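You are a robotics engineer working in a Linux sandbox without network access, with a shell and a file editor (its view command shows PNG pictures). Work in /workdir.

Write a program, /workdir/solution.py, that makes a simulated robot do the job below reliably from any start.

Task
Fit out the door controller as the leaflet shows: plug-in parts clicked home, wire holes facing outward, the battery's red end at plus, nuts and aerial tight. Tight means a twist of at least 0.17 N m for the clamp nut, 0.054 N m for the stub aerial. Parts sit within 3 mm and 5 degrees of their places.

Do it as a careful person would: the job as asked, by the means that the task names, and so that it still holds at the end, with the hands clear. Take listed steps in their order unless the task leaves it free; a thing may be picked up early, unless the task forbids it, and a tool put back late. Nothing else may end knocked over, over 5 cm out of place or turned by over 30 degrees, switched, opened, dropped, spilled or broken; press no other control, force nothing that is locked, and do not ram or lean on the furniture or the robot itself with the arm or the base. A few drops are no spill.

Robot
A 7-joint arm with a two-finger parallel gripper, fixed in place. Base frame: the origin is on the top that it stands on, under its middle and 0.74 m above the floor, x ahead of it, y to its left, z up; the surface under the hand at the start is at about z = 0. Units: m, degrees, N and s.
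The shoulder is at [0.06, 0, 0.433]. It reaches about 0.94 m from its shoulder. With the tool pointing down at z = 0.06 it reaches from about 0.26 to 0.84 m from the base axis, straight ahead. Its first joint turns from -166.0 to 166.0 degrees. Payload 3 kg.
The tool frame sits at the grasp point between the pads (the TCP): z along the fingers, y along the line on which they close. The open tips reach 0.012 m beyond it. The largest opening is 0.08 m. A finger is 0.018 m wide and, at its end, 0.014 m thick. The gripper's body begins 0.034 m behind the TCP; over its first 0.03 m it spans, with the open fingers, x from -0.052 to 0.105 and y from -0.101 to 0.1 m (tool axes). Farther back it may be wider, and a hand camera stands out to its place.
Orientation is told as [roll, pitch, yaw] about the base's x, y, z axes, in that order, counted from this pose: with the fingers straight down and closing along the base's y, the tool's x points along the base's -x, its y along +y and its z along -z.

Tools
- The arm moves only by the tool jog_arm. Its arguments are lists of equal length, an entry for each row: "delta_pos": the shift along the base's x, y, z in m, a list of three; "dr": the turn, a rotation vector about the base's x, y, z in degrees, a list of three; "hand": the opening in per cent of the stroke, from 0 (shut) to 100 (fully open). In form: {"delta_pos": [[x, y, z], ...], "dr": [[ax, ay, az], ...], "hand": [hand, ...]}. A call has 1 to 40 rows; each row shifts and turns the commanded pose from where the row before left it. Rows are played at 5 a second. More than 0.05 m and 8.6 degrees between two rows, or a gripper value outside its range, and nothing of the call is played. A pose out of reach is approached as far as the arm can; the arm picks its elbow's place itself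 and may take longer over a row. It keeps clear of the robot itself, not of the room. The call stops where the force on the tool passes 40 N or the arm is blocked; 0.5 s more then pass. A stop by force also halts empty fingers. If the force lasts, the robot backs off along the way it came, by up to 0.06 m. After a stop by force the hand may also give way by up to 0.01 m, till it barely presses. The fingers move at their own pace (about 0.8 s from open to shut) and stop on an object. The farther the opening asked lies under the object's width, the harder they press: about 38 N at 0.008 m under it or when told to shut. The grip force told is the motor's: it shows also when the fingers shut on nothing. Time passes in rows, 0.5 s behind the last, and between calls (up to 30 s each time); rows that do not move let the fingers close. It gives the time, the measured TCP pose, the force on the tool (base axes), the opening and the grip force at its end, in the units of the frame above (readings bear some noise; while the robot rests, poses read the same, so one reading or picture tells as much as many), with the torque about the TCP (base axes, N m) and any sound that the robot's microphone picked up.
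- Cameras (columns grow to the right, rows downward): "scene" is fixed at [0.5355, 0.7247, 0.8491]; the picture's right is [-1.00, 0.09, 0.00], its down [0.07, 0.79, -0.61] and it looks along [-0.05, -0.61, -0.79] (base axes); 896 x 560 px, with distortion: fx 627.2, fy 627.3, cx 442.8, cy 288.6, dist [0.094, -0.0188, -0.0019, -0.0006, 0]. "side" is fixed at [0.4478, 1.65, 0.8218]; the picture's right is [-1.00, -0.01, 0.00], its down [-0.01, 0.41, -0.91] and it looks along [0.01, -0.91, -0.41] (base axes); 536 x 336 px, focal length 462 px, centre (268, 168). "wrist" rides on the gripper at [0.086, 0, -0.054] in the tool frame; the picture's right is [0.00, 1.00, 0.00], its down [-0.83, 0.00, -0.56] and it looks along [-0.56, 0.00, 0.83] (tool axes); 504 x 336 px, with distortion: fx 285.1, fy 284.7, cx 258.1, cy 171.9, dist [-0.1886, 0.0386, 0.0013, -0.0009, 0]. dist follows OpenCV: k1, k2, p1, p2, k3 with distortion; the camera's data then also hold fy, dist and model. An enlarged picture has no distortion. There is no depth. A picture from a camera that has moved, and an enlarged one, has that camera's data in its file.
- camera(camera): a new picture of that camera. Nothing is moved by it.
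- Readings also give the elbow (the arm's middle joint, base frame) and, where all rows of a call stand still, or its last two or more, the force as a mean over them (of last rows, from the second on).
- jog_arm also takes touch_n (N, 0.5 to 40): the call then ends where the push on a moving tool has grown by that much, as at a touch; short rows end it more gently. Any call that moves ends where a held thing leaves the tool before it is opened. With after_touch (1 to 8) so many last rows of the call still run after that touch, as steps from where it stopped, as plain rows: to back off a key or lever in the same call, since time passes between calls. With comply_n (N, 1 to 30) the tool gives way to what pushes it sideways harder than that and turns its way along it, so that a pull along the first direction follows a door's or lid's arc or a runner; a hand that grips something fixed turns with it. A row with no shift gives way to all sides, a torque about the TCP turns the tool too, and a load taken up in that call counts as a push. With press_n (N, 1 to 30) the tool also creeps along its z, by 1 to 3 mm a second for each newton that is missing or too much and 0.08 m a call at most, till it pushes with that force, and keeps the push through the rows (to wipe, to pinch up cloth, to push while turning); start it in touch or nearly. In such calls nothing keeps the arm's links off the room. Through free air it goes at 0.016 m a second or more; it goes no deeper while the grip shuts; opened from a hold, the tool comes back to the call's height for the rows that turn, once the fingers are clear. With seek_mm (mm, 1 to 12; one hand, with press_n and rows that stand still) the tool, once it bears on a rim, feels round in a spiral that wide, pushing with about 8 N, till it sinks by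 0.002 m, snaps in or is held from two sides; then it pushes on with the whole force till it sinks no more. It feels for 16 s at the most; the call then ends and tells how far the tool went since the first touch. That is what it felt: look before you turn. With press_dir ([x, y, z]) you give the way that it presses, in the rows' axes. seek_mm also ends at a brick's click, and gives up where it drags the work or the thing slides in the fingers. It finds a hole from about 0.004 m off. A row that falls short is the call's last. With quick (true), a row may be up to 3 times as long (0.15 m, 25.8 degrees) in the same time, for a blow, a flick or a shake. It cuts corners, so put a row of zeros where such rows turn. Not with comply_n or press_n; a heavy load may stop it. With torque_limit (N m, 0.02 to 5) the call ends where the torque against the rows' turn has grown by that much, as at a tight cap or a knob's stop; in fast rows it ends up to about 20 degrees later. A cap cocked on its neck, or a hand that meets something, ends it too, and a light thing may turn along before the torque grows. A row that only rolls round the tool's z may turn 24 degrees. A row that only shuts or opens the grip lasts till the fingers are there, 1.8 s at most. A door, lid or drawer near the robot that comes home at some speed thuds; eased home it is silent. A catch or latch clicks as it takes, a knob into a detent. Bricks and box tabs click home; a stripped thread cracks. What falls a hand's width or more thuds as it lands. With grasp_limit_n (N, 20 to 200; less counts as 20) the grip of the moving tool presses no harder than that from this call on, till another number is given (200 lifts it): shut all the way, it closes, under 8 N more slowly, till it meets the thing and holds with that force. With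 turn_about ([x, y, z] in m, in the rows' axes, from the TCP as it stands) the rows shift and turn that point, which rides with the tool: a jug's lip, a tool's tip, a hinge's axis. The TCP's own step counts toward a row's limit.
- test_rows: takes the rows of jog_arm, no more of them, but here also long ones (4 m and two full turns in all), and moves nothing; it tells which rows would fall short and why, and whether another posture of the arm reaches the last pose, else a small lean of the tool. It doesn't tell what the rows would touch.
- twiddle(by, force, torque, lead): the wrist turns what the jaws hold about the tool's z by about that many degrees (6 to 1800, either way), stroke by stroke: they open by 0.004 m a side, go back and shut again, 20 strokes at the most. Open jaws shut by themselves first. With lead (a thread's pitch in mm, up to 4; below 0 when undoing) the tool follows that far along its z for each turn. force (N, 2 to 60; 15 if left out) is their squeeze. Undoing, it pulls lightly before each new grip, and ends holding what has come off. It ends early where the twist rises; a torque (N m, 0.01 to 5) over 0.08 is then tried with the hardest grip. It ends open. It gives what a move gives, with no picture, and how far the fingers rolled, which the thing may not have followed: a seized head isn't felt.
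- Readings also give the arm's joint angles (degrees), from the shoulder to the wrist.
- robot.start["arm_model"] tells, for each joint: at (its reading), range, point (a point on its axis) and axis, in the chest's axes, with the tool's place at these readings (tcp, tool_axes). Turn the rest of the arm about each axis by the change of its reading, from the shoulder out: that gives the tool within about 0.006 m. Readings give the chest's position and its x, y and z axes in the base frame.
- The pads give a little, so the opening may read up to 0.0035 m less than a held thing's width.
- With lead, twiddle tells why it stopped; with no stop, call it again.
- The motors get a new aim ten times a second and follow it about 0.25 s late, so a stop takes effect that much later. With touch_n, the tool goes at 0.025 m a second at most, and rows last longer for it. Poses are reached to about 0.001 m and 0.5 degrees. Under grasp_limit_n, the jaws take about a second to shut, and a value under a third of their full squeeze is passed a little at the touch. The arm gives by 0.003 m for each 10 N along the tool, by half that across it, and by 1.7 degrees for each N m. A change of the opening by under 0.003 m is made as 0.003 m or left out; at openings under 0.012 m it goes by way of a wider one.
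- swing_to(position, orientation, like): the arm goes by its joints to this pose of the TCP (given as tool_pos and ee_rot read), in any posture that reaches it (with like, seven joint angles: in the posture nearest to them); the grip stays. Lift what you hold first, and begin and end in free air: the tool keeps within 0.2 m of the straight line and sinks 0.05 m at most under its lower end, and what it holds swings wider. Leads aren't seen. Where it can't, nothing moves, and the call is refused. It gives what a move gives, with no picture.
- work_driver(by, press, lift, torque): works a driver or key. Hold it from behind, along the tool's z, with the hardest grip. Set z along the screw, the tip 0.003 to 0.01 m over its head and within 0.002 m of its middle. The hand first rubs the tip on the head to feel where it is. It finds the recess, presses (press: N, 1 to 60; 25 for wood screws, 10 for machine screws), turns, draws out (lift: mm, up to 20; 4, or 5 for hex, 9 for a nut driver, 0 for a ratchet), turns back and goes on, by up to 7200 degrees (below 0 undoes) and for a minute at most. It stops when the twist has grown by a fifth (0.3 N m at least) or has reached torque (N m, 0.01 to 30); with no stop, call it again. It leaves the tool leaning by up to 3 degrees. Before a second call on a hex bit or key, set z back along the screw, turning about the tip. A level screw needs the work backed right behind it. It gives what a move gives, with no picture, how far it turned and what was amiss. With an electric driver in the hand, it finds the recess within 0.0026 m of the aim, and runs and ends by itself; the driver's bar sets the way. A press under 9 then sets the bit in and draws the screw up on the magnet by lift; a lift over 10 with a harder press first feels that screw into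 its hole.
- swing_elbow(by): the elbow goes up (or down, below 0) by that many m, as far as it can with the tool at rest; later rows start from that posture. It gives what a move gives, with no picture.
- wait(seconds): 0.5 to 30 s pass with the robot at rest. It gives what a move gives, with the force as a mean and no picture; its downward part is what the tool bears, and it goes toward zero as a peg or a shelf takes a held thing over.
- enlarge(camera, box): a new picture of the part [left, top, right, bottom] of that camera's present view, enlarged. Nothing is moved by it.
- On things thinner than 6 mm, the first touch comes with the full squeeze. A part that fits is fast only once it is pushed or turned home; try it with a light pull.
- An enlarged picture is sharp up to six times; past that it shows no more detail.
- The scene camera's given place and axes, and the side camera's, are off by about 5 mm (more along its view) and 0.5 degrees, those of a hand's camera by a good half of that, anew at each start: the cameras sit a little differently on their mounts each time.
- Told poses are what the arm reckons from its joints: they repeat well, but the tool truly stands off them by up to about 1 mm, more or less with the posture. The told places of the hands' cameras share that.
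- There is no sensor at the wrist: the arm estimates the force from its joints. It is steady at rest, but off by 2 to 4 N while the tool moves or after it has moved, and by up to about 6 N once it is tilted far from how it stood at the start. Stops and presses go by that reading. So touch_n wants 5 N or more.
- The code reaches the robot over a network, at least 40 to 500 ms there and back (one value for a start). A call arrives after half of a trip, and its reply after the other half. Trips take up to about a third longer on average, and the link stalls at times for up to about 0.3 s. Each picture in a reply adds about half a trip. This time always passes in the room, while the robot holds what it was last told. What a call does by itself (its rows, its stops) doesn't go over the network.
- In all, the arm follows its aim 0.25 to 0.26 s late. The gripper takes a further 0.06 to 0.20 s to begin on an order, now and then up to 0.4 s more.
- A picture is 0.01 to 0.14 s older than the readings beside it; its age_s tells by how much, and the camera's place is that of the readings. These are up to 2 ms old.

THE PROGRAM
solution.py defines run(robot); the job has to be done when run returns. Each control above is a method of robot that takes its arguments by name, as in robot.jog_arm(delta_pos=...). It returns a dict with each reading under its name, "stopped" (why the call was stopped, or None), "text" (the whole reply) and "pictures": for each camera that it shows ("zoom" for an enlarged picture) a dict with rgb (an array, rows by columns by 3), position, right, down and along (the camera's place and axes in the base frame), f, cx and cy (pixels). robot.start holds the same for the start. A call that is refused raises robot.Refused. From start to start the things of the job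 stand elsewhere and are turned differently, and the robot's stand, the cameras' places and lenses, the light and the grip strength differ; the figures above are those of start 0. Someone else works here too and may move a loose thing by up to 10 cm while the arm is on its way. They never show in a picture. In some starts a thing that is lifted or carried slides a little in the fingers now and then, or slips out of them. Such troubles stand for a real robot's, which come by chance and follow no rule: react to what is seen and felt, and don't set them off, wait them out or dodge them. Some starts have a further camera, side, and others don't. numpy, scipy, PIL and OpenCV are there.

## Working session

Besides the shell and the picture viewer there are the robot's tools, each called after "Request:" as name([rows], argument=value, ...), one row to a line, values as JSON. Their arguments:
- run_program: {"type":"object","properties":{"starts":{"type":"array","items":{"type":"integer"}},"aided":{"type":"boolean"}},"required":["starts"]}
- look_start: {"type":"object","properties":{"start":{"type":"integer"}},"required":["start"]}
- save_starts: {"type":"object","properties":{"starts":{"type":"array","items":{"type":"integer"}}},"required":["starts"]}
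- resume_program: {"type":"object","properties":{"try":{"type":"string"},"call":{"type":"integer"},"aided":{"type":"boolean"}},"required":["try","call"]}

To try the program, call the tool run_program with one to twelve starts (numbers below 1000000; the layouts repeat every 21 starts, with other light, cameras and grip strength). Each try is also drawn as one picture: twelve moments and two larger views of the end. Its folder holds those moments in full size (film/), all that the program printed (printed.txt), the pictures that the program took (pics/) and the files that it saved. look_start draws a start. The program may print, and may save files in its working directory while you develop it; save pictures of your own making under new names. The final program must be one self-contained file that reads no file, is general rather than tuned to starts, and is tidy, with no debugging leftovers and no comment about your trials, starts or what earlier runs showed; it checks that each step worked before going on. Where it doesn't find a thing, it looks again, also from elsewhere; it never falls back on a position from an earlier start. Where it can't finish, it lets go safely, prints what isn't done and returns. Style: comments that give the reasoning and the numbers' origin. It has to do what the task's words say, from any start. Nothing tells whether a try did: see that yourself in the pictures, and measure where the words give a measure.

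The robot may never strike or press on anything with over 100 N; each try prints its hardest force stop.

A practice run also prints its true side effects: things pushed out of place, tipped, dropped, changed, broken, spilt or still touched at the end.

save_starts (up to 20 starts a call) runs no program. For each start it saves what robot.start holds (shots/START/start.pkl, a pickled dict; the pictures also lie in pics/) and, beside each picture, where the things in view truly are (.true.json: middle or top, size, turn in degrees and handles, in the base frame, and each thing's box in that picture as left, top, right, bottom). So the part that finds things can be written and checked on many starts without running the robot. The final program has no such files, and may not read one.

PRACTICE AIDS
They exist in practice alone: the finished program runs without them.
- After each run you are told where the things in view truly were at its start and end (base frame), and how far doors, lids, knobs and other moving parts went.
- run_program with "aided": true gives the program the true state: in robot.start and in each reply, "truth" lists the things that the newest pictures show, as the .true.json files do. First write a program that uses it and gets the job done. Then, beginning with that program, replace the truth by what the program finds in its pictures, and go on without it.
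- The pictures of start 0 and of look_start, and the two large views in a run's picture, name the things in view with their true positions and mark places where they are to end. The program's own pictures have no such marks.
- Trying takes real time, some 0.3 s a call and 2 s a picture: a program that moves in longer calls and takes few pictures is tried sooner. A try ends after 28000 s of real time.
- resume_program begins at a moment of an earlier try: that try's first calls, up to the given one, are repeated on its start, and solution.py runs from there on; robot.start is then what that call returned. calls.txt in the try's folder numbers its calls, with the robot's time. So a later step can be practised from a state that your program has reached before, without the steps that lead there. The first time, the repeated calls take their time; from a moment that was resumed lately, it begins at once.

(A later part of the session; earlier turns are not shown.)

```bash
cd /workdir && cat src/m_job.py
```

```text
# ---------------------------------------------------------------- handling the parts

def judge(kind, T, view, white, things):
    """A function that tells for poses near T the share of a part's edges that a view shows, and the likeness of its paint."""
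    sheet = Sheet(view, white, things, kind.shape, apply(T, kind.shape.middle))
    sheet.blur(0.4)
    return lambda U: sheet.shares(sheet.probes(U, things), U)


class Hold:
    """A part between the pads, and its pose T in the tool's frame.

    One picture tells little about the distance from the camera, so T comes from where the part lay when it was
    taken. Later pictures are only compared with the first one, to see whether it has slid since.
    """

    def __init__(self, bench, part, squarely):
        arm = self.arm = bench.arm
        self.bench, self.part, self.kind, self.width, self.seen = bench, part, part.kind, arm.opening, None
        shape, lay = self.kind.shape, inv(arm.T) @ part.T
        # Shutting has turned the part's faces to the pads and centred it between them.
        across = pose(R=upright(Y))
        self.T = inv(across) @ righted(self.kind, across @ lay)
        self.T[1, 3] -= apply(self.T, shape.middle)[1]
        arm.load = np.vstack([apply(T, np.vstack([shape.corners[::3], shape.skin[0][::5]])) for T in (lay, self.T)])
        if squarely:
            view = self.photo()
            self.T = self.fit(view, self.T, (0.3, 0.3, 0.3, 0.7, 0.7, 0.7), (1, 0.8, 0.6, 0.4, 0.3, 0.3))
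            self.seen = self.fit(view, self.T, (1, 0.3, 1, 1, 2, 1), (0.6, 0.4, 0.3, 0.25, 0.2, 0.2))

    @property
    def grasp(self):
        return inv(self.T)

    @property
    def things(self):
        return self.bench.fixed() + self.bench.others([self.part])

    def photo(self):
        return self.arm.photo(apply(self.arm.T @ self.T, self.kind.shape.middle), self.kind.shape.radius + 0.008)

    def fit(self, view, T, doubt=(2, 0.3, 2, 1, 6, 1), sigmas=(1.5, 1.2, 1, 0.8, 0.6, 0.4, 0.3, 0.25, 0.2, 0.2)):
        """doubt is in mm and degrees, in the tool's axes: the pads fix the part across the jaws, along them it can slide and turn."""
        tool = self.arm.T
        axes = np.kron(np.eye(2), tool[:3, :3])
        prior = axes @ np.diag((np.array(doubt) * np.repeat([MM, np.pi / 180], 3)) ** -2.0) @ axes.T
        return inv(tool) @ refine(self.kind.shape, tool @ T, [view], sigmas, (tool @ T, prior), self.things)[0]

    def check(self):
        """Looks whether the part has slid between the pads, and follows it. Tells whether its pose is known."""
        if self.seen is None:
            return False
        view, tool = self.photo(), self.arm.T
        shares = judge(self.kind, tool @ self.seen, view, self.bench.white, self.things)
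        edges = shares(tool @ self.seen)[0]
        # A part that sits still shows 0.6 of its edges or more. It slides the way of gravity, or turns between the pads.
        down = unit(-tool[2, :3] * [1, 0, 1])
        starts = itertools.product((0, 3, 6), (0, -12, 12)) if edges < 0.6 else [(0, 0)]
        tries = [self.fit(view, pose(down * slid * MM, turn(Y, angle)) @ self.seen) for slid, angle in starts]
        better = [shares(tool @ T)[0] for T in tries]
        # Other light alone moves the fit by up to 1 mm, from one edge of a bevel to the other, but gains little by it.
        if max(better) > edges + 0.12:
            seen, edges = tries[np.argmax(better)], max(better)
            self.T, self.seen = seen @ inv(self.seen) @ self.T, seen
        return edges >= 0.3


class Job:
    """The leaflet's steps, each made of looking, taking, turning the part over where needed, and fitting it."""

    # Places to try where a part misses its seat (mm): along the camera's view, which is the least sure, and across it.
    PECKS = ((0, 0), (1.5, 0), (-1.5, 0), (0, 1.3), (0, -1.3), (3, 0), (-3, 0))
    # The twist to tighten with, about 1.5 times what the task asks for (N m), and the thread's pitch (mm).
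    THREADS = {NUT: (0.26, 1.0), AERIAL: (0.085, 0.7)}

    def __init__(self, arm):
        self.arm, self.bench, self.hold = arm, Bench(arm), None
        # The opening that the jaws last shut from, and so can go back to.
        self.loose = STROKE

    def transit(self):
        return self.bench.transit([self.hold.part] if self.hold else [])

    def hover(self, T):
        """Goes to a place straight above the TCP pose T, in a posture from which the arm can sink to it."""
        arm, room = self.arm, self.transit()
        height = max(0.03, arm.headroom(room, T))
        if not any(arm.travel(room, shifted(T, Z * height), q) for q in self.bench.room().approach(T, height, arm.q)):
            raise Trouble('no way for the arm')

    def come_down(self, T, force=8):
        """Sideways till the hand is over T, then down to it. Gives the height that is left."""
        over = shifted(T, Z * (self.arm.aim[2, 3] - T[2, 3]))
        if self.arm.slide(over, 0.04):
            raise Trouble(f'stopped: {self.arm.stopped}')
        return self.arm.sink(T, force)

    def look_again(self, part, views):
        """Checks with one more picture that the part lies as it did, and refines its pose."""
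        bench, kind = self.bench, part.kind
        things = bench.fixed() + bench.others([part])
        views.append(self.arm.photo(part.middle, kind.shape.radius + 0.01))
        prior = np.diag(np.r_[2 * MM, 2 * MM, 0.4 * MM, np.radians([0.8, 0.8, 3])] ** -2.0)
        T = refine(kind.shape, part.T, views, (1.5, 1.2, 1, 0.8, 0.6, 0.5, 0.4, 0.3, 0.3), (part.T, prior), things)[0]
        edges, paint = judge(kind, T, views[-1], bench.white, things)(T)
        # A low camera may have a neighbour in its way.
        in_sight = len(kind.shape.visible(T, views[-1], things)) > 0.5 * len(kind.shape.visible(T, views[-1]))
        if in_sight and (edges < 0.33 or paint < -0.25):
            part.lose(part.middle)
            raise Trouble('the part is not where it was')
        part.T = T

    def take(self, part, move):
        """Shuts the jaws on the part."""
        arm, kind, views = self.arm, part.kind, []
        arm.jaws(move.opening)
        self.hover(move.hand)
        # From here on the part is described in the same way as the move does.
        part.T = planned = move.hand @ inv(move.grasp)
        self.look_again(part, views)
        change = level(part.T @ inv(planned))[:3, :3]
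        shift = (part.middle - apply(planned, kind.shape.middle)) * [1, 1, 0]
        left = self.come_down(pose(move.hand[:3, 3] + shift, change @ move.hand[:3, :3]), 7)
        if arm.stopped:
            arm.slide(shifted(arm.aim, Z * 0.5 * MM))
        if left > 0.003:
            part.lose(part.middle)
            raise Trouble('the fingers met something above the part')
        self.look_again(part, views)
        self.loose = move.opening
        arm.jaws(0)
        # The pads' give makes the opening read up to 3.5 mm less than the part is wide.
        least, most = (move.width, move.width + 0.002) if move.goal is not None else (kind.shape.size.min(), move.opening - 0.002)
        if not max(least - 0.004, 0.002) < arm.opening < most:
            part.lose(part.middle)
            raise Trouble('the jaws missed the part')
        self.hold, part.tight = Hold(self.bench, part, move.goal is not None), False
        part.lose(part.middle)

    def let_go(self, slack):
        """Opens the jaws a little, and rises clear."""
        arm, hold = self.arm, self.hold
        arm.load, self.hold = np.zeros((0, 3)), None
        hold.part.lose(apply(arm.T @ hold.T, hold.kind.shape.middle))
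        arm.jaws(max(spread(hold.width + MM, slack), arm.asked))
        arm.rise(self.bench.room([hold.part], hold.part.last[2] + hold.kind.shape.size.max() / 2 - 0.015), 0.02)

    def parking(self):
        """A TCP pose that sets the part on open ground about as it is held, and the ground's height."""
        arm, room = self.arm, self.bench.room()
        lean = np.degrees(np.arcsin(arm.T[2, 0]))
        points = np.vstack([fingers(arm.opening, FINGER.corners) + MM * Z, arm.load])
        hands, grounds, costs = [], [], []
        for (rank, spot), share, yaw in itertools.product(enumerate(self.bench.open_spots(room, arm.T[:3, 3])), (1, 0.6, 0.3, 0), range(0, 360, 30)):
            R = spin(2, yaw) @ spin(1, lean * share) @ DOWN
            hands.append(pose(spot - Z * (points @ R[2]).min(), R))
            grounds.append(spot[2])
            costs.append(0.1 * rank + abs(lean) * (1 - share) / 30)
        hands = np.array(hands)
        costs += crowding(room, hands, arm.opening, spread(arm.opening, TAKING)) + room.reach(hands, arm.q)[1]
        return hands[costs.argmin()], grounds[costs.argmin()]

    def put(self, move=None):
        """Lays the part on open ground, as the move has it or else just as it is held, and looks how it has settled."""
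        arm, hold = self.arm, self.hold
        shape = hold.kind.shape
        arm.rise(self.transit(), 0.02)
        T, ground = (move.goal @ move.grasp, apply(move.goal, shape.corners)[:, 2].min()) if move else self.parking()
        self.hover(T)
        doubt = 0.008
        if move and hold.check():
            # If the part has turned between the pads, the hand makes up for as much of that as the table lets it.
            room, hand = self.bench.room(), T
            error = np.degrees(difference(move.goal, hand @ hold.T)[3:] @ hand[:3, 1])
            for R in [turn(hand[:3, 1], error * share) for share in (1, 0.6, 0.3, 0)] + [upright(-hand[:3, 2])]:
                T = grounded(shape, pose(hand[:3, 3], R @ hand[:3, :3]) @ hold.T, ground) @ hold.grasp
                if np.isfinite(crowding(room, shifted(T, Z * MM)[None], hold.width, spread(hold.width, TAKING))[0]):
                    break
            doubt = 0.003
        left = self.come_down(shifted(T, Z * doubt), 6) + doubt
        if not arm.stopped:
            left = arm.sink(shifted(T, -Z * doubt), 5, 0.008) - doubt
        if left > doubt + 0.003:
            self.bench.avoid(apply(arm.T @ hold.T, shape.middle))
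            raise Trouble('something is in the way of the part')
        arm.slide(shifted(arm.aim, Z * 0.4 * MM))
        self.let_go(TAKING)
        self.bench.study(hold.part, hold.part.last, 0.015)

    def line_up(self, seat):
        """Brings the part close over its seat, and measures both from there. Gives the seat as seen."""
        arm, bench, hold = self.arm, self.bench, self.hold
        arm.rise(self.transit(), 0.02)
        self.hover(seat @ hold.grasp)
        self.check_hold(seat)
        if self.come_down(shifted(seat @ hold.grasp, Z * (hold.part.entry + 0.008))) > 0.003:
            raise Trouble('something is in the way of the part')
        self.check_hold(seat)
        views = [arm.photo(seat[:3, 3], radius) for radius in (0.03, 0.07)]
        blockers = bench.others() + [(hold.kind.shape, arm.T @ hold.T)]
        # What the arm reckons of its pose is off by up to 1 mm, differently in each posture.
        prior = bench.board, belief(0.7, 0.15, 0.15)
        board = refine(CHASSIS, bench.board, views, (1.2, 1, 0.8, 0.6, 0.4, 0.3, 0.3, 0.25), prior, blockers)[0]
        return board @ inv(bench.board) @ seat

    def check_hold(self, seat):
        """Makes sure that the part, as it is held now, can still go into its seat."""
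        hold, room = self.hold, self.bench.room()
        known = hold.check()
        T = shifted(seat @ hold.grasp, Z * 0.002)[None]
        free = np.isfinite(crowding(room, T, hold.width, spread(hold.width, LEAVING - MM)) + room.reach(T)[1])[0]
        on_axis = hold.T[2, 2] < -np.cos(np.radians(3)) and np.hypot(*hold.grasp[:2, 3]) < 1.5 * MM
        if not (known and free and (on_axis or hold.kind.fixing != 'screw')):
            raise Trouble('the part has slid too far between the pads')

    def push_home(self, T, hard):
        """Pushes the part down till the hand is at T. Tells whether it is home, or a nut or the aerial on its thread."""
        arm, part = self.arm, self.hold.part
        if part.kind.fixing == 'screw':
            # On its thread's tip a part stands 4 mm or more lower than beside it.
            return arm.push(T, 6) < part.entry - 0.0024
        if part.kind.fixing == 'lay':
            left = arm.push(T, 10)
            return left < 0.002 or left < part.entry - 0.002 and arm.push(T, 20) < 0.002
        arm.clicked = False
        # Only a part that has found the socket's mouth gets the full force, unless nothing else has helped.
        for force in (14, 24, 34, 45):
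            left = arm.push(T, force)
            if arm.clicked or force > 20 and left > 0.004 and not hard:
                break
        return arm.clicked

    def enter(self, seat):
        """Gets the part home or onto its thread, trying round about where it misses. Gives the seat as felt."""
        arm, hold = self.arm, self.hold
        for hard, (along, across) in itertools.product((False, True), self.PECKS):
            side = unit((seat @ hold.grasp)[:3, 1] * [1, 1, 0])
            tried = shifted(seat, (along * np.cross(Z, side) + across * side) * MM)
            arm.slide(shifted(tried @ hold.grasp, Z * max(arm.aim[2, 3] - (tried @ hold.grasp)[2, 3], hold.part.entry + 0.002)), touch_n=10)
            if self.push_home(tried @ hold.grasp, hard):
                return tried
            out = max((tried @ hold.grasp)[2, 3] + hold.part.entry, arm.T[2, 3]) + 0.003
            if arm.slide(shifted(arm.aim, Z * (out - arm.aim[2, 3])), touch_n=30):
                self.let_go(LEAVING)
                raise Trouble('the part is stuck')
            self.check_hold(seat)
        raise Trouble('the part does not go in')

    def screw(self, seat):
        """Turns the part down its thread. Tells whether the twist rose to what is asked for."""
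        arm, hold = self.arm, self.hold
        torque, pitch = self.THREADS[hold.kind]
        home = seat[:3, 3] + Z * hold.grasp[2, 3]
        left, arm.load, arm.asked = arm.T[2, 3] - home[2], np.zeros((0, 3)), spread(hold.width, 0.012)
        # A nut takes six turns and the aerial three. The hand wanders as it works, so it is set true after every two.
        for _ in range(6):
            reply = arm.robot.twiddle(by=720, force=20, torque=torque, lead=pitch)
            arm.read(reply)
            left -= pitch * MM * reply['fingers rolled'] / 360
            arm.slide(pose(home + Z * max(left, 0), upright(-arm.T[:3, 2]) @ arm.T[:3, :3]), touch_n=10)
            if 'rose to the torque' in reply['text']:
                return True
        return False

    def seat(self, seat, standing_in):
        """Fits the held part, which may stand in its seat already."""
        arm, hold = self.arm, self.hold
        part, screws = hold.part, hold.kind.fixing == 'screw'
        if standing_in and (screws or self.push_home(shifted(arm.aim, Z * (seat - arm.T @ hold.T)[2, 3]), True)):
            seat = shifted(seat, (arm.T @ hold.T - seat)[:3, 3] * [1, 1, 0])
        else:
            seat = self.enter(self.line_up(seat))
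        part.tight = screws and self.screw(seat)
        self.let_go(LEAVING)
        if part.kind.fixing == 'click':
            part.T, part.fitted = self.bench.board @ part.seat, True

    def choose(self, part, shunned, stops):
        """The next move for a part; where it cannot be got at, one that takes a neighbour out of the way."""
        bench = self.bench
        room, room_with, seat = bench.room([part]), bench.room(), bench.board @ part.seat
        setting = part, room, room_with, seat, bench.open_spots(room, seat[:3, 3]), shunned
        move = plan(*setting, stops) or stops < 3 and plan(*setting, 3)
        if not move or reluctance(move.hand[None], shunned)[0] > 1:
            move = snatch(part, room, room_with, shunned) or move
        if move:
            return part, move
        loose = [other for other in bench.parts if other.T is not None and not other.fitted and other is not part]
        for other in sorted(loose, key=lambda other: np.linalg.norm(other.middle - part.middle))[:3]:
            move = np.linalg.norm(other.middle - part.middle) < 0.13 and snatch(other, bench.room([other]), room_with, shunned)
            if move:
                return other, move
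        part.lose(part.middle)
        raise Trouble('there is no way to take the part')

    def recover(self, trouble):
        """Gets the hand free and empty after trouble: what it holds is laid down, never let fall."""
        arm = self.arm
        for attempt in range(4):
            try:
                if self.hold and isinstance(trouble, Slipped):
                    self.hold.part.lose(arm.T[:3, 3])
                    arm.load, self.hold = np.zeros((0, 3)), None
                    self.loose = 0
                if self.hold is None:
                    if arm.asked == 0:
                        arm.jaws(self.loose)
                    arm.rise(self.transit(), 0.02)
                elif attempt < 2 and 'held back' not in str(trouble):
                    self.put()
                else:
                    arm.sink(shifted(arm.aim, -Z * arm.aim[2, 3]), 6)
                    arm.slide(shifted(arm.aim, Z * 0.5 * MM))
                    self.let_go(LEAVING)
                return
            except (Trouble, arm.robot.Refused) as more:
                trouble = more

    def fit(self, part):
        """Brings one part to its seat, whatever happens to it on the way."""
        bench, shunned, stops = self.bench, [], 3
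        for _ in range(16):
            try:
                if part.T is None and not bench.find_again(part):
                    return
                beside, above, angle = bench.off_seat(part)
                standing_in = beside < 0.0025 and above < part.entry - MM and angle < 7
                if standing_in and abs(above) < 0.002 and (part.tight or part.kind.fixing == 'lay' and angle < 3):
                    part.T, part.fitted = bench.board @ part.seat, True
                    return
                taken, move = self.choose(part, shunned, stops)
                # The hand's pose counts as one to shun until the step at it has worked.
                shunned.append(move.hand)
                self.take(taken, move)
                if move.goal is None:
                    self.put()
                    shunned, stops = [], 3
                    continue
                shunned[-1] = move.goal @ move.grasp
                if move.seats:
                    self.seat(move.goal, standing_in)
                else:
                    self.put(move)
                    stops = max(stops - 1, 0)
                shunned.pop()
                if part.fitted:
                    return
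            except (Trouble, self.arm.robot.Refused) as trouble:
                print(f'{part.kind.name}: {trouble}')
                self.recover(trouble)
                stops = 3

    def work(self):
        """Goes through the leaflet's steps; what would not go in its turn gets a second chance at the end."""
        parts = self.bench.parts
        self.bench.take_stock()
        # The clamp goes onto the battery, and the nuts onto the clamp.
        needs = {CLAMP: BATTERY, NUT: CLAMP}
        for part in parts + parts:
            if not part.fitted and all(other.fitted for other in parts if other.kind is needs.get(part.kind)):
                self.fit(part)
        self.arm.rise(self.transit(), 0.2 - self.arm.T[2, 3])


def run(robot):
    job = None
    try:
        job = Job(Arm(robot))
        job.work()
    except Exception as trouble:
        # Whatever ends the job, the hand must not be left holding a part.
        print(f'Stopped: {trouble!r}')
        if job:
            job.recover(trouble)
    missing = [part.kind.name for part in job.bench.parts if not part.fitted] if job else [kind.name for kind, *_ in STEPS]
    print('Not done: ' + ', '.join(missing) if missing else 'All parts are fitted.')
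```

```bash
cd /workdir && cat src/a_geometry.py src/b_models.py
```

```text
import collections
import functools
import itertools

import cv2
import numpy as np
from scipy import ndimage
from scipy.sparse.csgraph import dijkstra
from scipy.spatial import ConvexHull, cKDTree
from scipy.spatial.transform import Rotation

MM = 0.001
X, Y, Z = np.eye(3)


# ---------------------------------------------------------------- poses (4 x 4, metres)

def turn(axis, degrees):
    return Rotation.from_rotvec(np.radians(degrees) * np.asarray(axis, float)).as_matrix()


def pose(p=(0, 0, 0), R=None):
    T = np.eye(4)
    T[:3, 3] = p
    if R is not None:
        T[:3, :3] = R
    return T


def inv(T):
    return pose(-T[:3, :3].T @ T[:3, 3], T[:3, :3].T)


def apply(T, points):
    return np.asarray(points) @ T[:3, :3].T + T[:3, 3]


def place(T, points):
    """The same points under each of an array of poses."""
    return points @ np.swapaxes(T[..., :3, :3], -1, -2) + T[..., None, :3, 3]


def shifted(T, d):
    T = T.copy()
    T[..., :3, 3] += d
    return T


def nudged(T, step):
    """T shifted by step[:3] and turned about its own origin by the rotation vector step[3:]."""
    return pose(T[:3, 3] + step[:3], Rotation.from_rotvec(step[3:]).as_matrix() @ T[:3, :3])


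def difference(A, B):
    """The step that nudges B into A."""
    return np.r_[A[:3, 3] - B[:3, 3], Rotation.from_matrix(A[:3, :3] @ B[:3, :3].T).as_rotvec()]


def apart(A, B):
    """Distance (m) and angle (degrees) between two poses."""
    d = difference(A, B)
    return np.linalg.norm(d[:3]), np.degrees(np.linalg.norm(d[3:]))


def unit(v):
    return v / np.maximum(np.linalg.norm(v, axis=-1, keepdims=True), 1e-12)


# ---------------------------------------------------------------- shapes made of convex pieces

# Each paint's red, green and blue as the camera shows them from above, relative to the kit board's.
COLOURS = {'board': (1, 1, 1), 'mat': (0.53, 0.71, 0.63), 'pcb': (0.3, 0.55, 0.36), 'dark': (0.42, 0.43, 0.47),
           'black': (0.29, 0.29, 0.3), 'steel': (0.82, 0.85, 0.88), 'tin': (1.08, 1.1, 1.17), 'white': (1.2, 1.2, 1.23),
           'grey': (0.76, 0.78, 0.84), 'red': (0.97, 0.33, 0.35), 'purple': (0.57, 0.4, 0.8), 'blue': (0.37, 0.56, 1.05),
           'navy': (0.28, 0.36, 0.65), 'green': (0.42, 0.88, 0.54), 'orange': (1.19, 0.63, 0.34), 'yellow': (1.2, 1.0, 0.3),
           'brass': (0.93, 0.73, 0.25)}
PAINTS = list(COLOURS)
CORNERS = np.array(list(itertools.product((-1.0, 1.0), repeat=3)))


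class Piece:
    """A convex solid of one paint, given by its corners in mm."""

    def __init__(self, corners, paint):
        self.paint = paint
        hull = ConvexHull(corners)
        _, first, face = np.unique(hull.equations.round(5) + 0.0, axis=0, return_index=True, return_inverse=True)
        face = face.ravel()
        self.corners = np.asarray(corners)[hull.vertices] * MM
        self.planes = hull.equations[first] * [1, 1, 1, MM]
        self.low, self.high = self.corners.min(0), self.corners.max(0)
        pairs = [(i, k, j) for i, near in enumerate(hull.neighbors) for k, j in enumerate(near) if face[i] < face[j]]
        self.edges = np.array([hull.points[np.delete(hull.simplices[i], k)] for i, k, _ in pairs]) * MM
        self.sides = np.array([self.planes[[face[i], face[j]], :3] for i, _, j in pairs])
        self.triangles, self.normals = hull.points[hull.simplices] * MM, hull.equations[:, :3]

    def depth(self, points):
        """How far points lie inside (negative outside)."""
        return -(points @ self.planes[:, :3].T + self.planes[:, 3]).max(-1)

    def rim(self, spacing):
        """Points along all edges and across all faces, at most `spacing` apart."""
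        points = [self.corners]
        for a, b, c in self.triangles:
            n = int(np.ceil(2 * max(np.linalg.norm([b - a, c - a, c - b], axis=1)) / spacing))
            u, v = np.triu_indices(n + 1)
            points.append(a + np.outer(u / n, b - a) + np.outer(1 - v / n, c - a))
        points = np.vstack(points)
        _, first = np.unique(np.round(points / (0.9 * spacing)), axis=0, return_index=True)
        return np.unique(np.vstack([self.corners, points[first]]), axis=0)


def box(x, y, size_x, size_y, z0, z1, paint, bevel=0.0):
    half = np.array([size_x, size_y, z1 - z0]) / 2
    corners = [CORNERS * (half - bevel * (1 - axis)) for axis in np.eye(3)] if bevel else [CORNERS * half]
    return Piece(np.vstack(corners) + [x, y, (z0 + z1) / 2], paint)


def lathe(x, y, profile, paint, sides=20):
    """A round piece from (radius, height) pairs."""
    a = np.arange(sides) * 2 * np.pi / sides
    rings = [np.c_[x + r * np.cos(a), y + r * np.sin(a), np.full(sides, z)] for r, z in profile]
    return Piece(np.vstack(rings), paint)


class Shape:
    """Pieces with their edges cut into short strokes that a picture's edges can be matched to."""

    def __init__(self, pieces, stroke=2.0 * MM):
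        self.pieces = pieces
        self.corners = np.vstack([p.corners for p in pieces])
        self.low, self.high = self.corners.min(0), self.corners.max(0)
        self.middle, self.size = (self.low + self.high) / 2, self.high - self.low
        self.radius = np.linalg.norm(self.corners - self.middle, axis=1).max()
        self.centres = np.array([(p.low + p.high) / 2 for p in pieces])
        self.radii = np.array([np.linalg.norm(p.high - p.low) / 2 for p in pieces])
        edges = np.vstack([p.edges for p in pieces])
        length = np.linalg.norm(edges[:, 1] - edges[:, 0], axis=1)
        count = np.where(length < 0.5 * MM, 0, np.ceil(length / stroke)).astype(int)
        edge = np.repeat(np.arange(len(edges)), count)
        share = (np.concatenate([np.arange(n) for n in count]) + 0.5) / count[edge]
        span = edges[edge, 1] - edges[edge, 0]
        self.points = edges[edge, 0] + share[:, None] * span
        self.strokes = span / count[edge, None]
        self.sides = np.vstack([p.sides for p in pieces])[edge]
        # Between the facets of a round piece there is no edge to see, except on its outline.
        self.sharp = (self.sides[:, 0] * self.sides[:, 1]).sum(1) < 0.85

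    def skin(self):
        """About 500 evenly spread points of the outer surface: places, normals, paints and the area of each."""
        rng = np.random.default_rng(0)
        triangles, normals = np.vstack([p.triangles for p in self.pieces]), np.vstack([p.normals for p in self.pieces])
        owner = np.concatenate([np.full(len(p.normals), k) for k, p in enumerate(self.pieces)])
        area = np.linalg.norm(np.cross(triangles[:, 1] - triangles[:, 0], triangles[:, 2] - triangles[:, 0]), axis=1) / 2
        i = np.searchsorted(np.cumsum(area), (np.arange(700) + 0.5) / 700 * area.sum())
        points = np.einsum('nk,nkc->nc', rng.dirichlet([1, 1, 1], len(i)), triangles[i])
        outer = np.all([p.depth(points + 0.02 * MM * normals[i]) < 0 for p in self.pieces], 0)
        paints = np.array([PAINTS.index(p.paint) for p in self.pieces])[owner[i]]
        return points[outer], normals[i][outer], paints[outer], area.sum() / 700

    def hides(self, points, eye):
        """Which points have one of the pieces between them and the eye."""
        out = np.zeros(len(points), bool)
        ray, far = unit(eye - points), np.linalg.norm(eye - points, axis=1, keepdims=True)
        # Only rays that pass through the ball round a piece need the exact test.
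        along = self.centres @ ray.T - (points * ray).sum(1)
        squared = (self.centres ** 2).sum(1)[:, None] - 2 * self.centres @ points.T + (points ** 2).sum(1)
        close = squared - np.maximum(along, 0) ** 2 < self.radii[:, None] ** 2
        for k in np.flatnonzero(close.any(1)):
            i, planes = np.flatnonzero(close[k] & ~out), self.pieces[k].planes
            rate = ray[i] @ planes[:, :3].T + 1e-12
            t = -(points[i] @ planes[:, :3].T + planes[:, 3] + 0.03 * MM) / rate
            out[i] = np.where(rate < 0, t, 0).max(1).clip(0) < np.minimum(np.where(rate > 0, t, 9), far[i]).min(1)
        return out

    def unhidden(self, points, i, T, view, blockers):
        """Those of the indices i whose points, on this shape at T, the view shows."""
        i = i[view.shows(apply(T, points[i]))]
        for shape, U in ((self, T), *blockers, *view.blockers):
            i = i[~shape.hides(apply(inv(U) @ T, points[i]), apply(inv(U), view.eye))]
        return i

    def visible(self, T, view, blockers=()):
        """Indices of the strokes in sight."""
        facing = np.einsum('nkc,nc->nk', self.sides, unit(apply(inv(T), view.eye) - self.points)) > 0.02
        return self.unhidden(self.points, np.flatnonzero((facing[:, 0] != facing[:, 1]) | (facing[:, 0] & self.sharp)), T, view, blockers)


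def pocket(x, y, inner_x, inner_y, wall, z0, z1, lead, paint):
    """Four walls round a hollow, their inner top edges cut back by `lead` to guide a part in."""
    section = [(0, z0), (wall, z0), (wall, z1), (lead, z1), (0, z1 - lead)]
    walls = []
    for s in (-1, 1):
        walls.append([(x + e * (inner_x / 2 + wall), y + s * (inner_y / 2 + d), z) for e in (-1, 1) for d, z in section])
        walls.append([(x + s * (inner_x / 2 + d), y + e * inner_y / 2, z) for e in (-1, 1) for d, z in section])
    return [Piece(np.array(w, float), paint) for w in walls]


# ---------------------------------------------------------------- what the things look like
#
# All sizes are in mm, measured from enlarged pictures. A part's origin is the middle of its underside, z up.
# The board's frame has its origin on the table under the middle of the chassis, x along the board towards the
# battery tray and y towards the leaflet; "outward" for the wire holes is -y, and the tray's plus label is at +y.

BOARD_TOP, PLATE_TOP, PCB_TOP, BATTERY_TOP = 8.0, 12.0, 19.6, 52.0
HALF_TURN, FLIP = pose(R=turn(Z, 180)), pose(np.array([0, 0, 10]) * MM, turn(X, 180))


class Kind:
    """One sort of part: its shape, how it can be held and how it is fixed.

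    grips lists the axes that the jaws may close along, each with the block that they take (size x, size y, from z,
    to z); on a round part that is a narrow strip, since a pad touches it along a line.
    same lists the turns that leave the part as it was; rests lists the directions that can point up when it lies still.
    """

    def __init__(self, name, pieces, paint, fixing, grips, same, rests):
        self.name, self.shape, self.paint, self.fixing = name, Shape(pieces), paint, fixing
        self.grips, self.same, self.rests = grips, same, rests
        self.pale = np.ptp(COLOURS[paint]) < 0.1


def both_ways(*block):
    return [(X, block), (Y, block)]


def plug(paint, ways):
    pieces = [box(0, 0, 7.5 * ways, 16, 8.4, 24.4, paint, 1), box(0, 0, 7.5 * ways, 9, 0, 8.4, paint, 1)]
    for x in 7.5 * (np.arange(ways) - (ways - 1) / 2):
        pieces += [box(x, -8, 5.7, 0.4, 11.3, 19.5, 'black'), lathe(x, 2.1, [(2.1, 24.4), (2.1, 25.05)], 'tin', 12)]
    return Kind(f'{paint} plug', pieces, paint, 'click', both_ways(7.5 * ways, 16, 8.4, 24.4), [pose()], (Z, Y, -Y, X, -X, -Z))


def fuse(paint):
    pieces = [box(0, 0, 19, 6.1, 8, 21, paint, 1)] + [box(x, 0, 4.6, 1.4, 0, 8, 'tin', 0.3) for x in (-4.65, 4.65)]
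    return Kind(f'{paint} fuse', pieces, paint, 'click', both_ways(19, 6.1, 8, 21), TWO_WAYS, (Z, Y, X, -Z))


TWO_WAYS = [pose(), HALF_TURN]
ALL_ROUND = [pose(R=turn(Z, a)) for a in range(0, 360, 15)]
RED_FUSE, PURPLE_FUSE = fuse('red'), fuse('purple')
GREY_PLUG, BLUE_PLUG, GREEN_PLUG, ORANGE_PLUG = plug('grey', 5), plug('blue', 3), plug('green', 4), plug('orange', 2)
RELAY = Kind('relay', [box(0, 0, 28, 21, 0, 8, 'black', 1), box(0, 0, 28, 21, 8, 32, 'yellow', 1)],
             'yellow', 'click', both_ways(28, 21, 8, 32), TWO_WAYS, (Z, Y, X, -Z))
RADIO = Kind('radio module',
             [box(0, 0, 34, 12, 0, 8, 'black', 1), box(0, 0, 40, 26, 8, 9.6, 'red', 0.3), box(0, 0, 38, 25, 9.6, 18.7, 'tin', 1)],
             'tin', 'click', both_ways(40, 26, 8, 18.7), TWO_WAYS, (Z, -Z, Y, X))
CARD = Kind('speech card', [box(0, 0, 44, 1.6, 0, 32, 'navy', 0.3)] + [box(x, 0, 16, 5.5, 12, 29, 'black', 1) for x in (-10.5, 10.5)],
            'navy', 'click', [(Y, (37, 5.5, 12, 29)), (X, (44, 1.6, 9, 32))], TWO_WAYS, (Z, Y))
BATTERY = Kind('battery',
               [box(0, 0, 43, 97, 0, 46, 'black', 1), box(0, 0, 43, 97, 46, BATTERY_TOP, 'black', 1),
                box(0, 36, 34, 20, 52, 52.2, 'red'), box(0, -36, 34, 20, 52, 52.2, 'grey')]
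               + [box(0, y, 6, 10, 52, 55, 'tin', 0.5) for y in (-36, 36)],
               'black', 'lay', [(X, (43, 97, 0, BATTERY_TOP))], [pose()], (Z, X, -X))
CLAMP = Kind('battery clamp',
             [box(0, 0, 90, 20, 0, 10, 'white')] + [lathe(x, 0, [(3.75, -0.05), (3.75, 10.05)], 'black', 16) for x in (-35, 35)],
             'white', 'lay', [(Y, (90, 20, 0, 10))], TWO_WAYS + [FLIP, FLIP @ HALF_TURN], (Z, Y))
NUT = Kind('clamp nut', [lathe(0, 0, [(11.6, 5), (11.6, 15.5)], 'brass', 24), lathe(0, 0, [(7, 0), (7, 5)], 'brass', 24),
                         lathe(0, 0, [(3.2, -0.05), (3.2, 0)], 'black', 16)],
           'brass', 'screw', [(X, (23.2, 6, 5, 15.5))], ALL_ROUND, (Z, Y, -Z))
AERIAL = Kind('stub aerial',
              [lathe(0, 0, [(7, 0), (7, 10)], 'brass', 24), lathe(0, 0, [(7, 10), (7, 30), (4.6, 37)], 'black', 24),
               lathe(0, 0, [(4.6, 37), (4.6, 61.4), (3, 65)], 'black', 24)],
              'black', 'screw', [(X, (9.2, 6, 37, 62))], ALL_ROUND, (Z, Y))

# The leaflet's steps in their order: the part, where its origin ends up, and how far above that it first meets its seat.
STEPS = [(RED_FUSE, (18, -8, PCB_TOP), 7.7), (PURPLE_FUSE, (-20, -8, PCB_TOP), 7.7),
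         (GREY_PLUG, (13.25, -56, PCB_TOP), 7.8), (BLUE_PLUG, (-35.75, -56, PCB_TOP), 7.8),
         (GREEN_PLUG, (-81, -56, PCB_TOP), 7.8), (ORANGE_PLUG, (-122.5, -56, PCB_TOP), 7.8),
         (RELAY, (-114, -8, PCB_TOP), 6.6), (RELAY, (-68, -8, PCB_TOP), 6.6),
         (RADIO, (-43, 50, PCB_TOP), 7.8), (CARD, (-105, 50, PCB_TOP), 7.7),
         (BATTERY, (90, 0, PLATE_TOP), 14.0), (CLAMP, (90, 0, PLATE_TOP + BATTERY_TOP), 20.0),
         (NUT, (55, 0, 74.0), 10.0), (NUT, (125, 0, 74.0), 10.0), (AERIAL, (17, 52, 25.7), 7.3)]


def chassis_pieces():
    pieces = [box(0, 0, 280, 160, BOARD_TOP, PLATE_TOP, 'steel'), box(-48, 0, 176, 146, 18, PCB_TOP, 'pcb')]
    pieces += [box(0, y, 280, 2, PLATE_TOP, 18, 'steel') for y in (-79, 79)]
    # The print on the circuit board: chips with their white outlines, fixing holes, and the fuses' colour marks.
    for x, y, side in ((-90, 22, 13), (-30, 19, 9), (-55, -34, 7), (0, -32, 7)):
        pieces += [box(x, y, side + 2.3, side + 2.3, PCB_TOP, 19.65, 'white'), box(x, y, side, side, PCB_TOP, 19.7, 'black')]
    for x, y in itertools.product((-132, 36), (-69, 69)):
        pieces += [lathe(x, y, [(r, PCB_TOP), (r, z)], paint, 16) for r, z, paint in ((2.8, 19.65, 'brass'), (1.75, 19.7, 'black'))]
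    pieces += [box(x, -17, 16.2, 4.2, PCB_TOP, 19.65, paint) for x, paint in ((-20, 'purple'), (18, 'red'))]
    pieces += [box(90, y, 30, 16, PLATE_TOP, 12.3, paint) for y, paint in ((64, 'red'), (-64, 'black'))]
    # Each socket is 0.3 mm wider on every side than what goes into it.
    for x, y, size_x, size_y, wall, top, paint in (
            (-122.5, -56, 15.6, 9.6, 2.2, 27.4, 'orange'), (-81, -56, 30.6, 9.6, 2.2, 27.4, 'green'),
            (-35.75, -56, 23.1, 9.6, 2.2, 27.4, 'blue'), (13.25, -56, 38.1, 9.6, 2.2, 27.4, 'grey'),
            (-114, -8, 28.6, 21.6, 2.2, 26.2, 'black'), (-68, -8, 28.6, 21.6, 2.2, 26.2, 'black'),
            (-20, -8, 15.1, 2.3, 3.1, 27.3, 'black'), (18, -8, 15.1, 2.3, 3.1, 27.3, 'black'),
            (-105, 50, 44.6, 2.2, 3.2, 27.3, 'white'), (-43, 50, 34.6, 12.6, 2.2, 27.4, 'black')):
        pieces += pocket(x, y, size_x, size_y, wall, PCB_TOP, top, 1.0, paint)
    pieces += pocket(90, 0, 44.4, 98.4, 3, PLATE_TOP, 26, 2.0, 'black')
    pieces += [lathe(x, 0, [(3, PLATE_TOP), (3, 82.5), (1.7, 84)], 'steel') for x in (55, 125)]
    return pieces + [lathe(17, 52, [(5.6, PCB_TOP), (5.6, 25.7)], 'brass', 6), lathe(17, 52, [(2.9, 25.7), (2.9, 31.5), (1.7, 33)], 'brass')]


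# The nests on the kit board: what belongs in each, its place, its inner size and the height of its rim.
NESTS = [(RELAY, -345, 95, 29.2, 22.2, 13.3), (RELAY, -270, 95, 29.2, 22.2, 13.3), (BLUE_PLUG, -345, 5, 23.7, 10.2, 13.3),
         (ORANGE_PLUG, -260, 5, 16.2, 10.2, 13.3), (GREEN_PLUG, -345, -55, 31.2, 10.2, 13.3),
         (GREY_PLUG, -260, -55, 38.7, 10.2, 13.3), (RADIO, 200, 100, 35.2, 13.2, 13.3), (PURPLE_FUSE, -195, 5, 15.0, 2.2, 15.3),
         (RED_FUSE, -195, -55, 15.0, 2.2, 15.3), (CARD, -190, 95, 44.6, 2.2, 15.3)]


def board_pieces():
    """The kit board with its label, its empty nests and the stops at the chassis' corners."""
    pieces = [box(0, 20, 800, 270, 0, BOARD_TOP, 'board'), box(-347, -103.5, 96, 14, BOARD_TOP, 8.05, 'dark')]
    for _, x, y, size_x, size_y, top in NESTS:
        pieces += pocket(x, y, size_x, size_y, 3.2, BOARD_TOP, top, 0.3, 'dark')
    for sx, sy in itertools.product((-1, 1), repeat=2):
        pieces += [box(sx * 145, sy * 74, 8, 30, BOARD_TOP, 18, 'dark', 1), box(sx * 134, sy * 85, 30, 8, BOARD_TOP, 18, 'dark', 1)]
    return pieces


CHASSIS = Shape(chassis_pieces(), 3 * MM)
BOARD = Shape(board_pieces(), 3 * MM)
# A sheet that leans back on its foot; the origin is the middle of its lower edge.
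LEAFLET = Shape([Piece(np.array([(x, y, z) for x in (-210, 210) for y, z in ((0, 0), (150, 265), (193, 0))], float), 'board')], 6 * MM)
# The slab that carries the arm, and the post on it (base frame).
PEDESTAL = Shape([box(-26, 43, 347, 348, 70, 102, 'black'), lathe(-145, 160, [(45, 102), (45, 1200)], 'black', 8)], 20 * MM)

# The hand in the tool's frame. Camera axes are columns: right, down, along.
CAMERA = pose((0.086, 0, -0.054), np.array([[0, 1, 0], [-0.8264, 0, -0.5631], [-0.5631, 0, 0.8264]]).T)
HAND = Shape([Piece(np.array([(sx * x, sy * 102, z) for x, z in ((17, -34), (22, -64), (32, -100), (32, -126))
                              for sx in (-1, 1) for sy in (-1, 1)], float), 'white'),
              box(-41, 0, 22, 32, -80, -44, 'black'),
              Piece(11.8 * CORNERS @ CAMERA[:3, :3].T + [91.3, 0, -64.3], 'black'),
              Piece(np.vstack([5 * CORNERS + [85, 0, -68], 5 * CORNERS + [25, 0, -100]]), 'black')], 20 * MM)
# The finger on the +y side, its pad at y = 0.
FINGER = Shape([Piece(np.array([(s * x, y, z) for s in (-1, 1) for x, y, z in (
    (9, 0, 12), (9, 14, 12), (9, 0, -7), (10.5, 27, -26), (10.5, 27, -36), (10.5, 8, -36))], float), 'black')], 20 * MM)
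HAND_SKIN = np.vstack([piece.rim(spacing * MM) for piece, spacing in zip(HAND.pieces, (14, 9, 9, 9))])
HAND_OUTLINE = np.vstack([HAND.pieces[0].rim(0.09), HAND.pieces[1].corners[::2], HAND.pieces[2].corners])
FINGER_SKIN = FINGER.pieces[0].rim(4 * MM)


def fingers(opening, points):
    """Points of one finger, set on both fingers at this opening."""
    points = points + Y * opening / 2
    return np.vstack([points, points * [1, -1, 1]])
```

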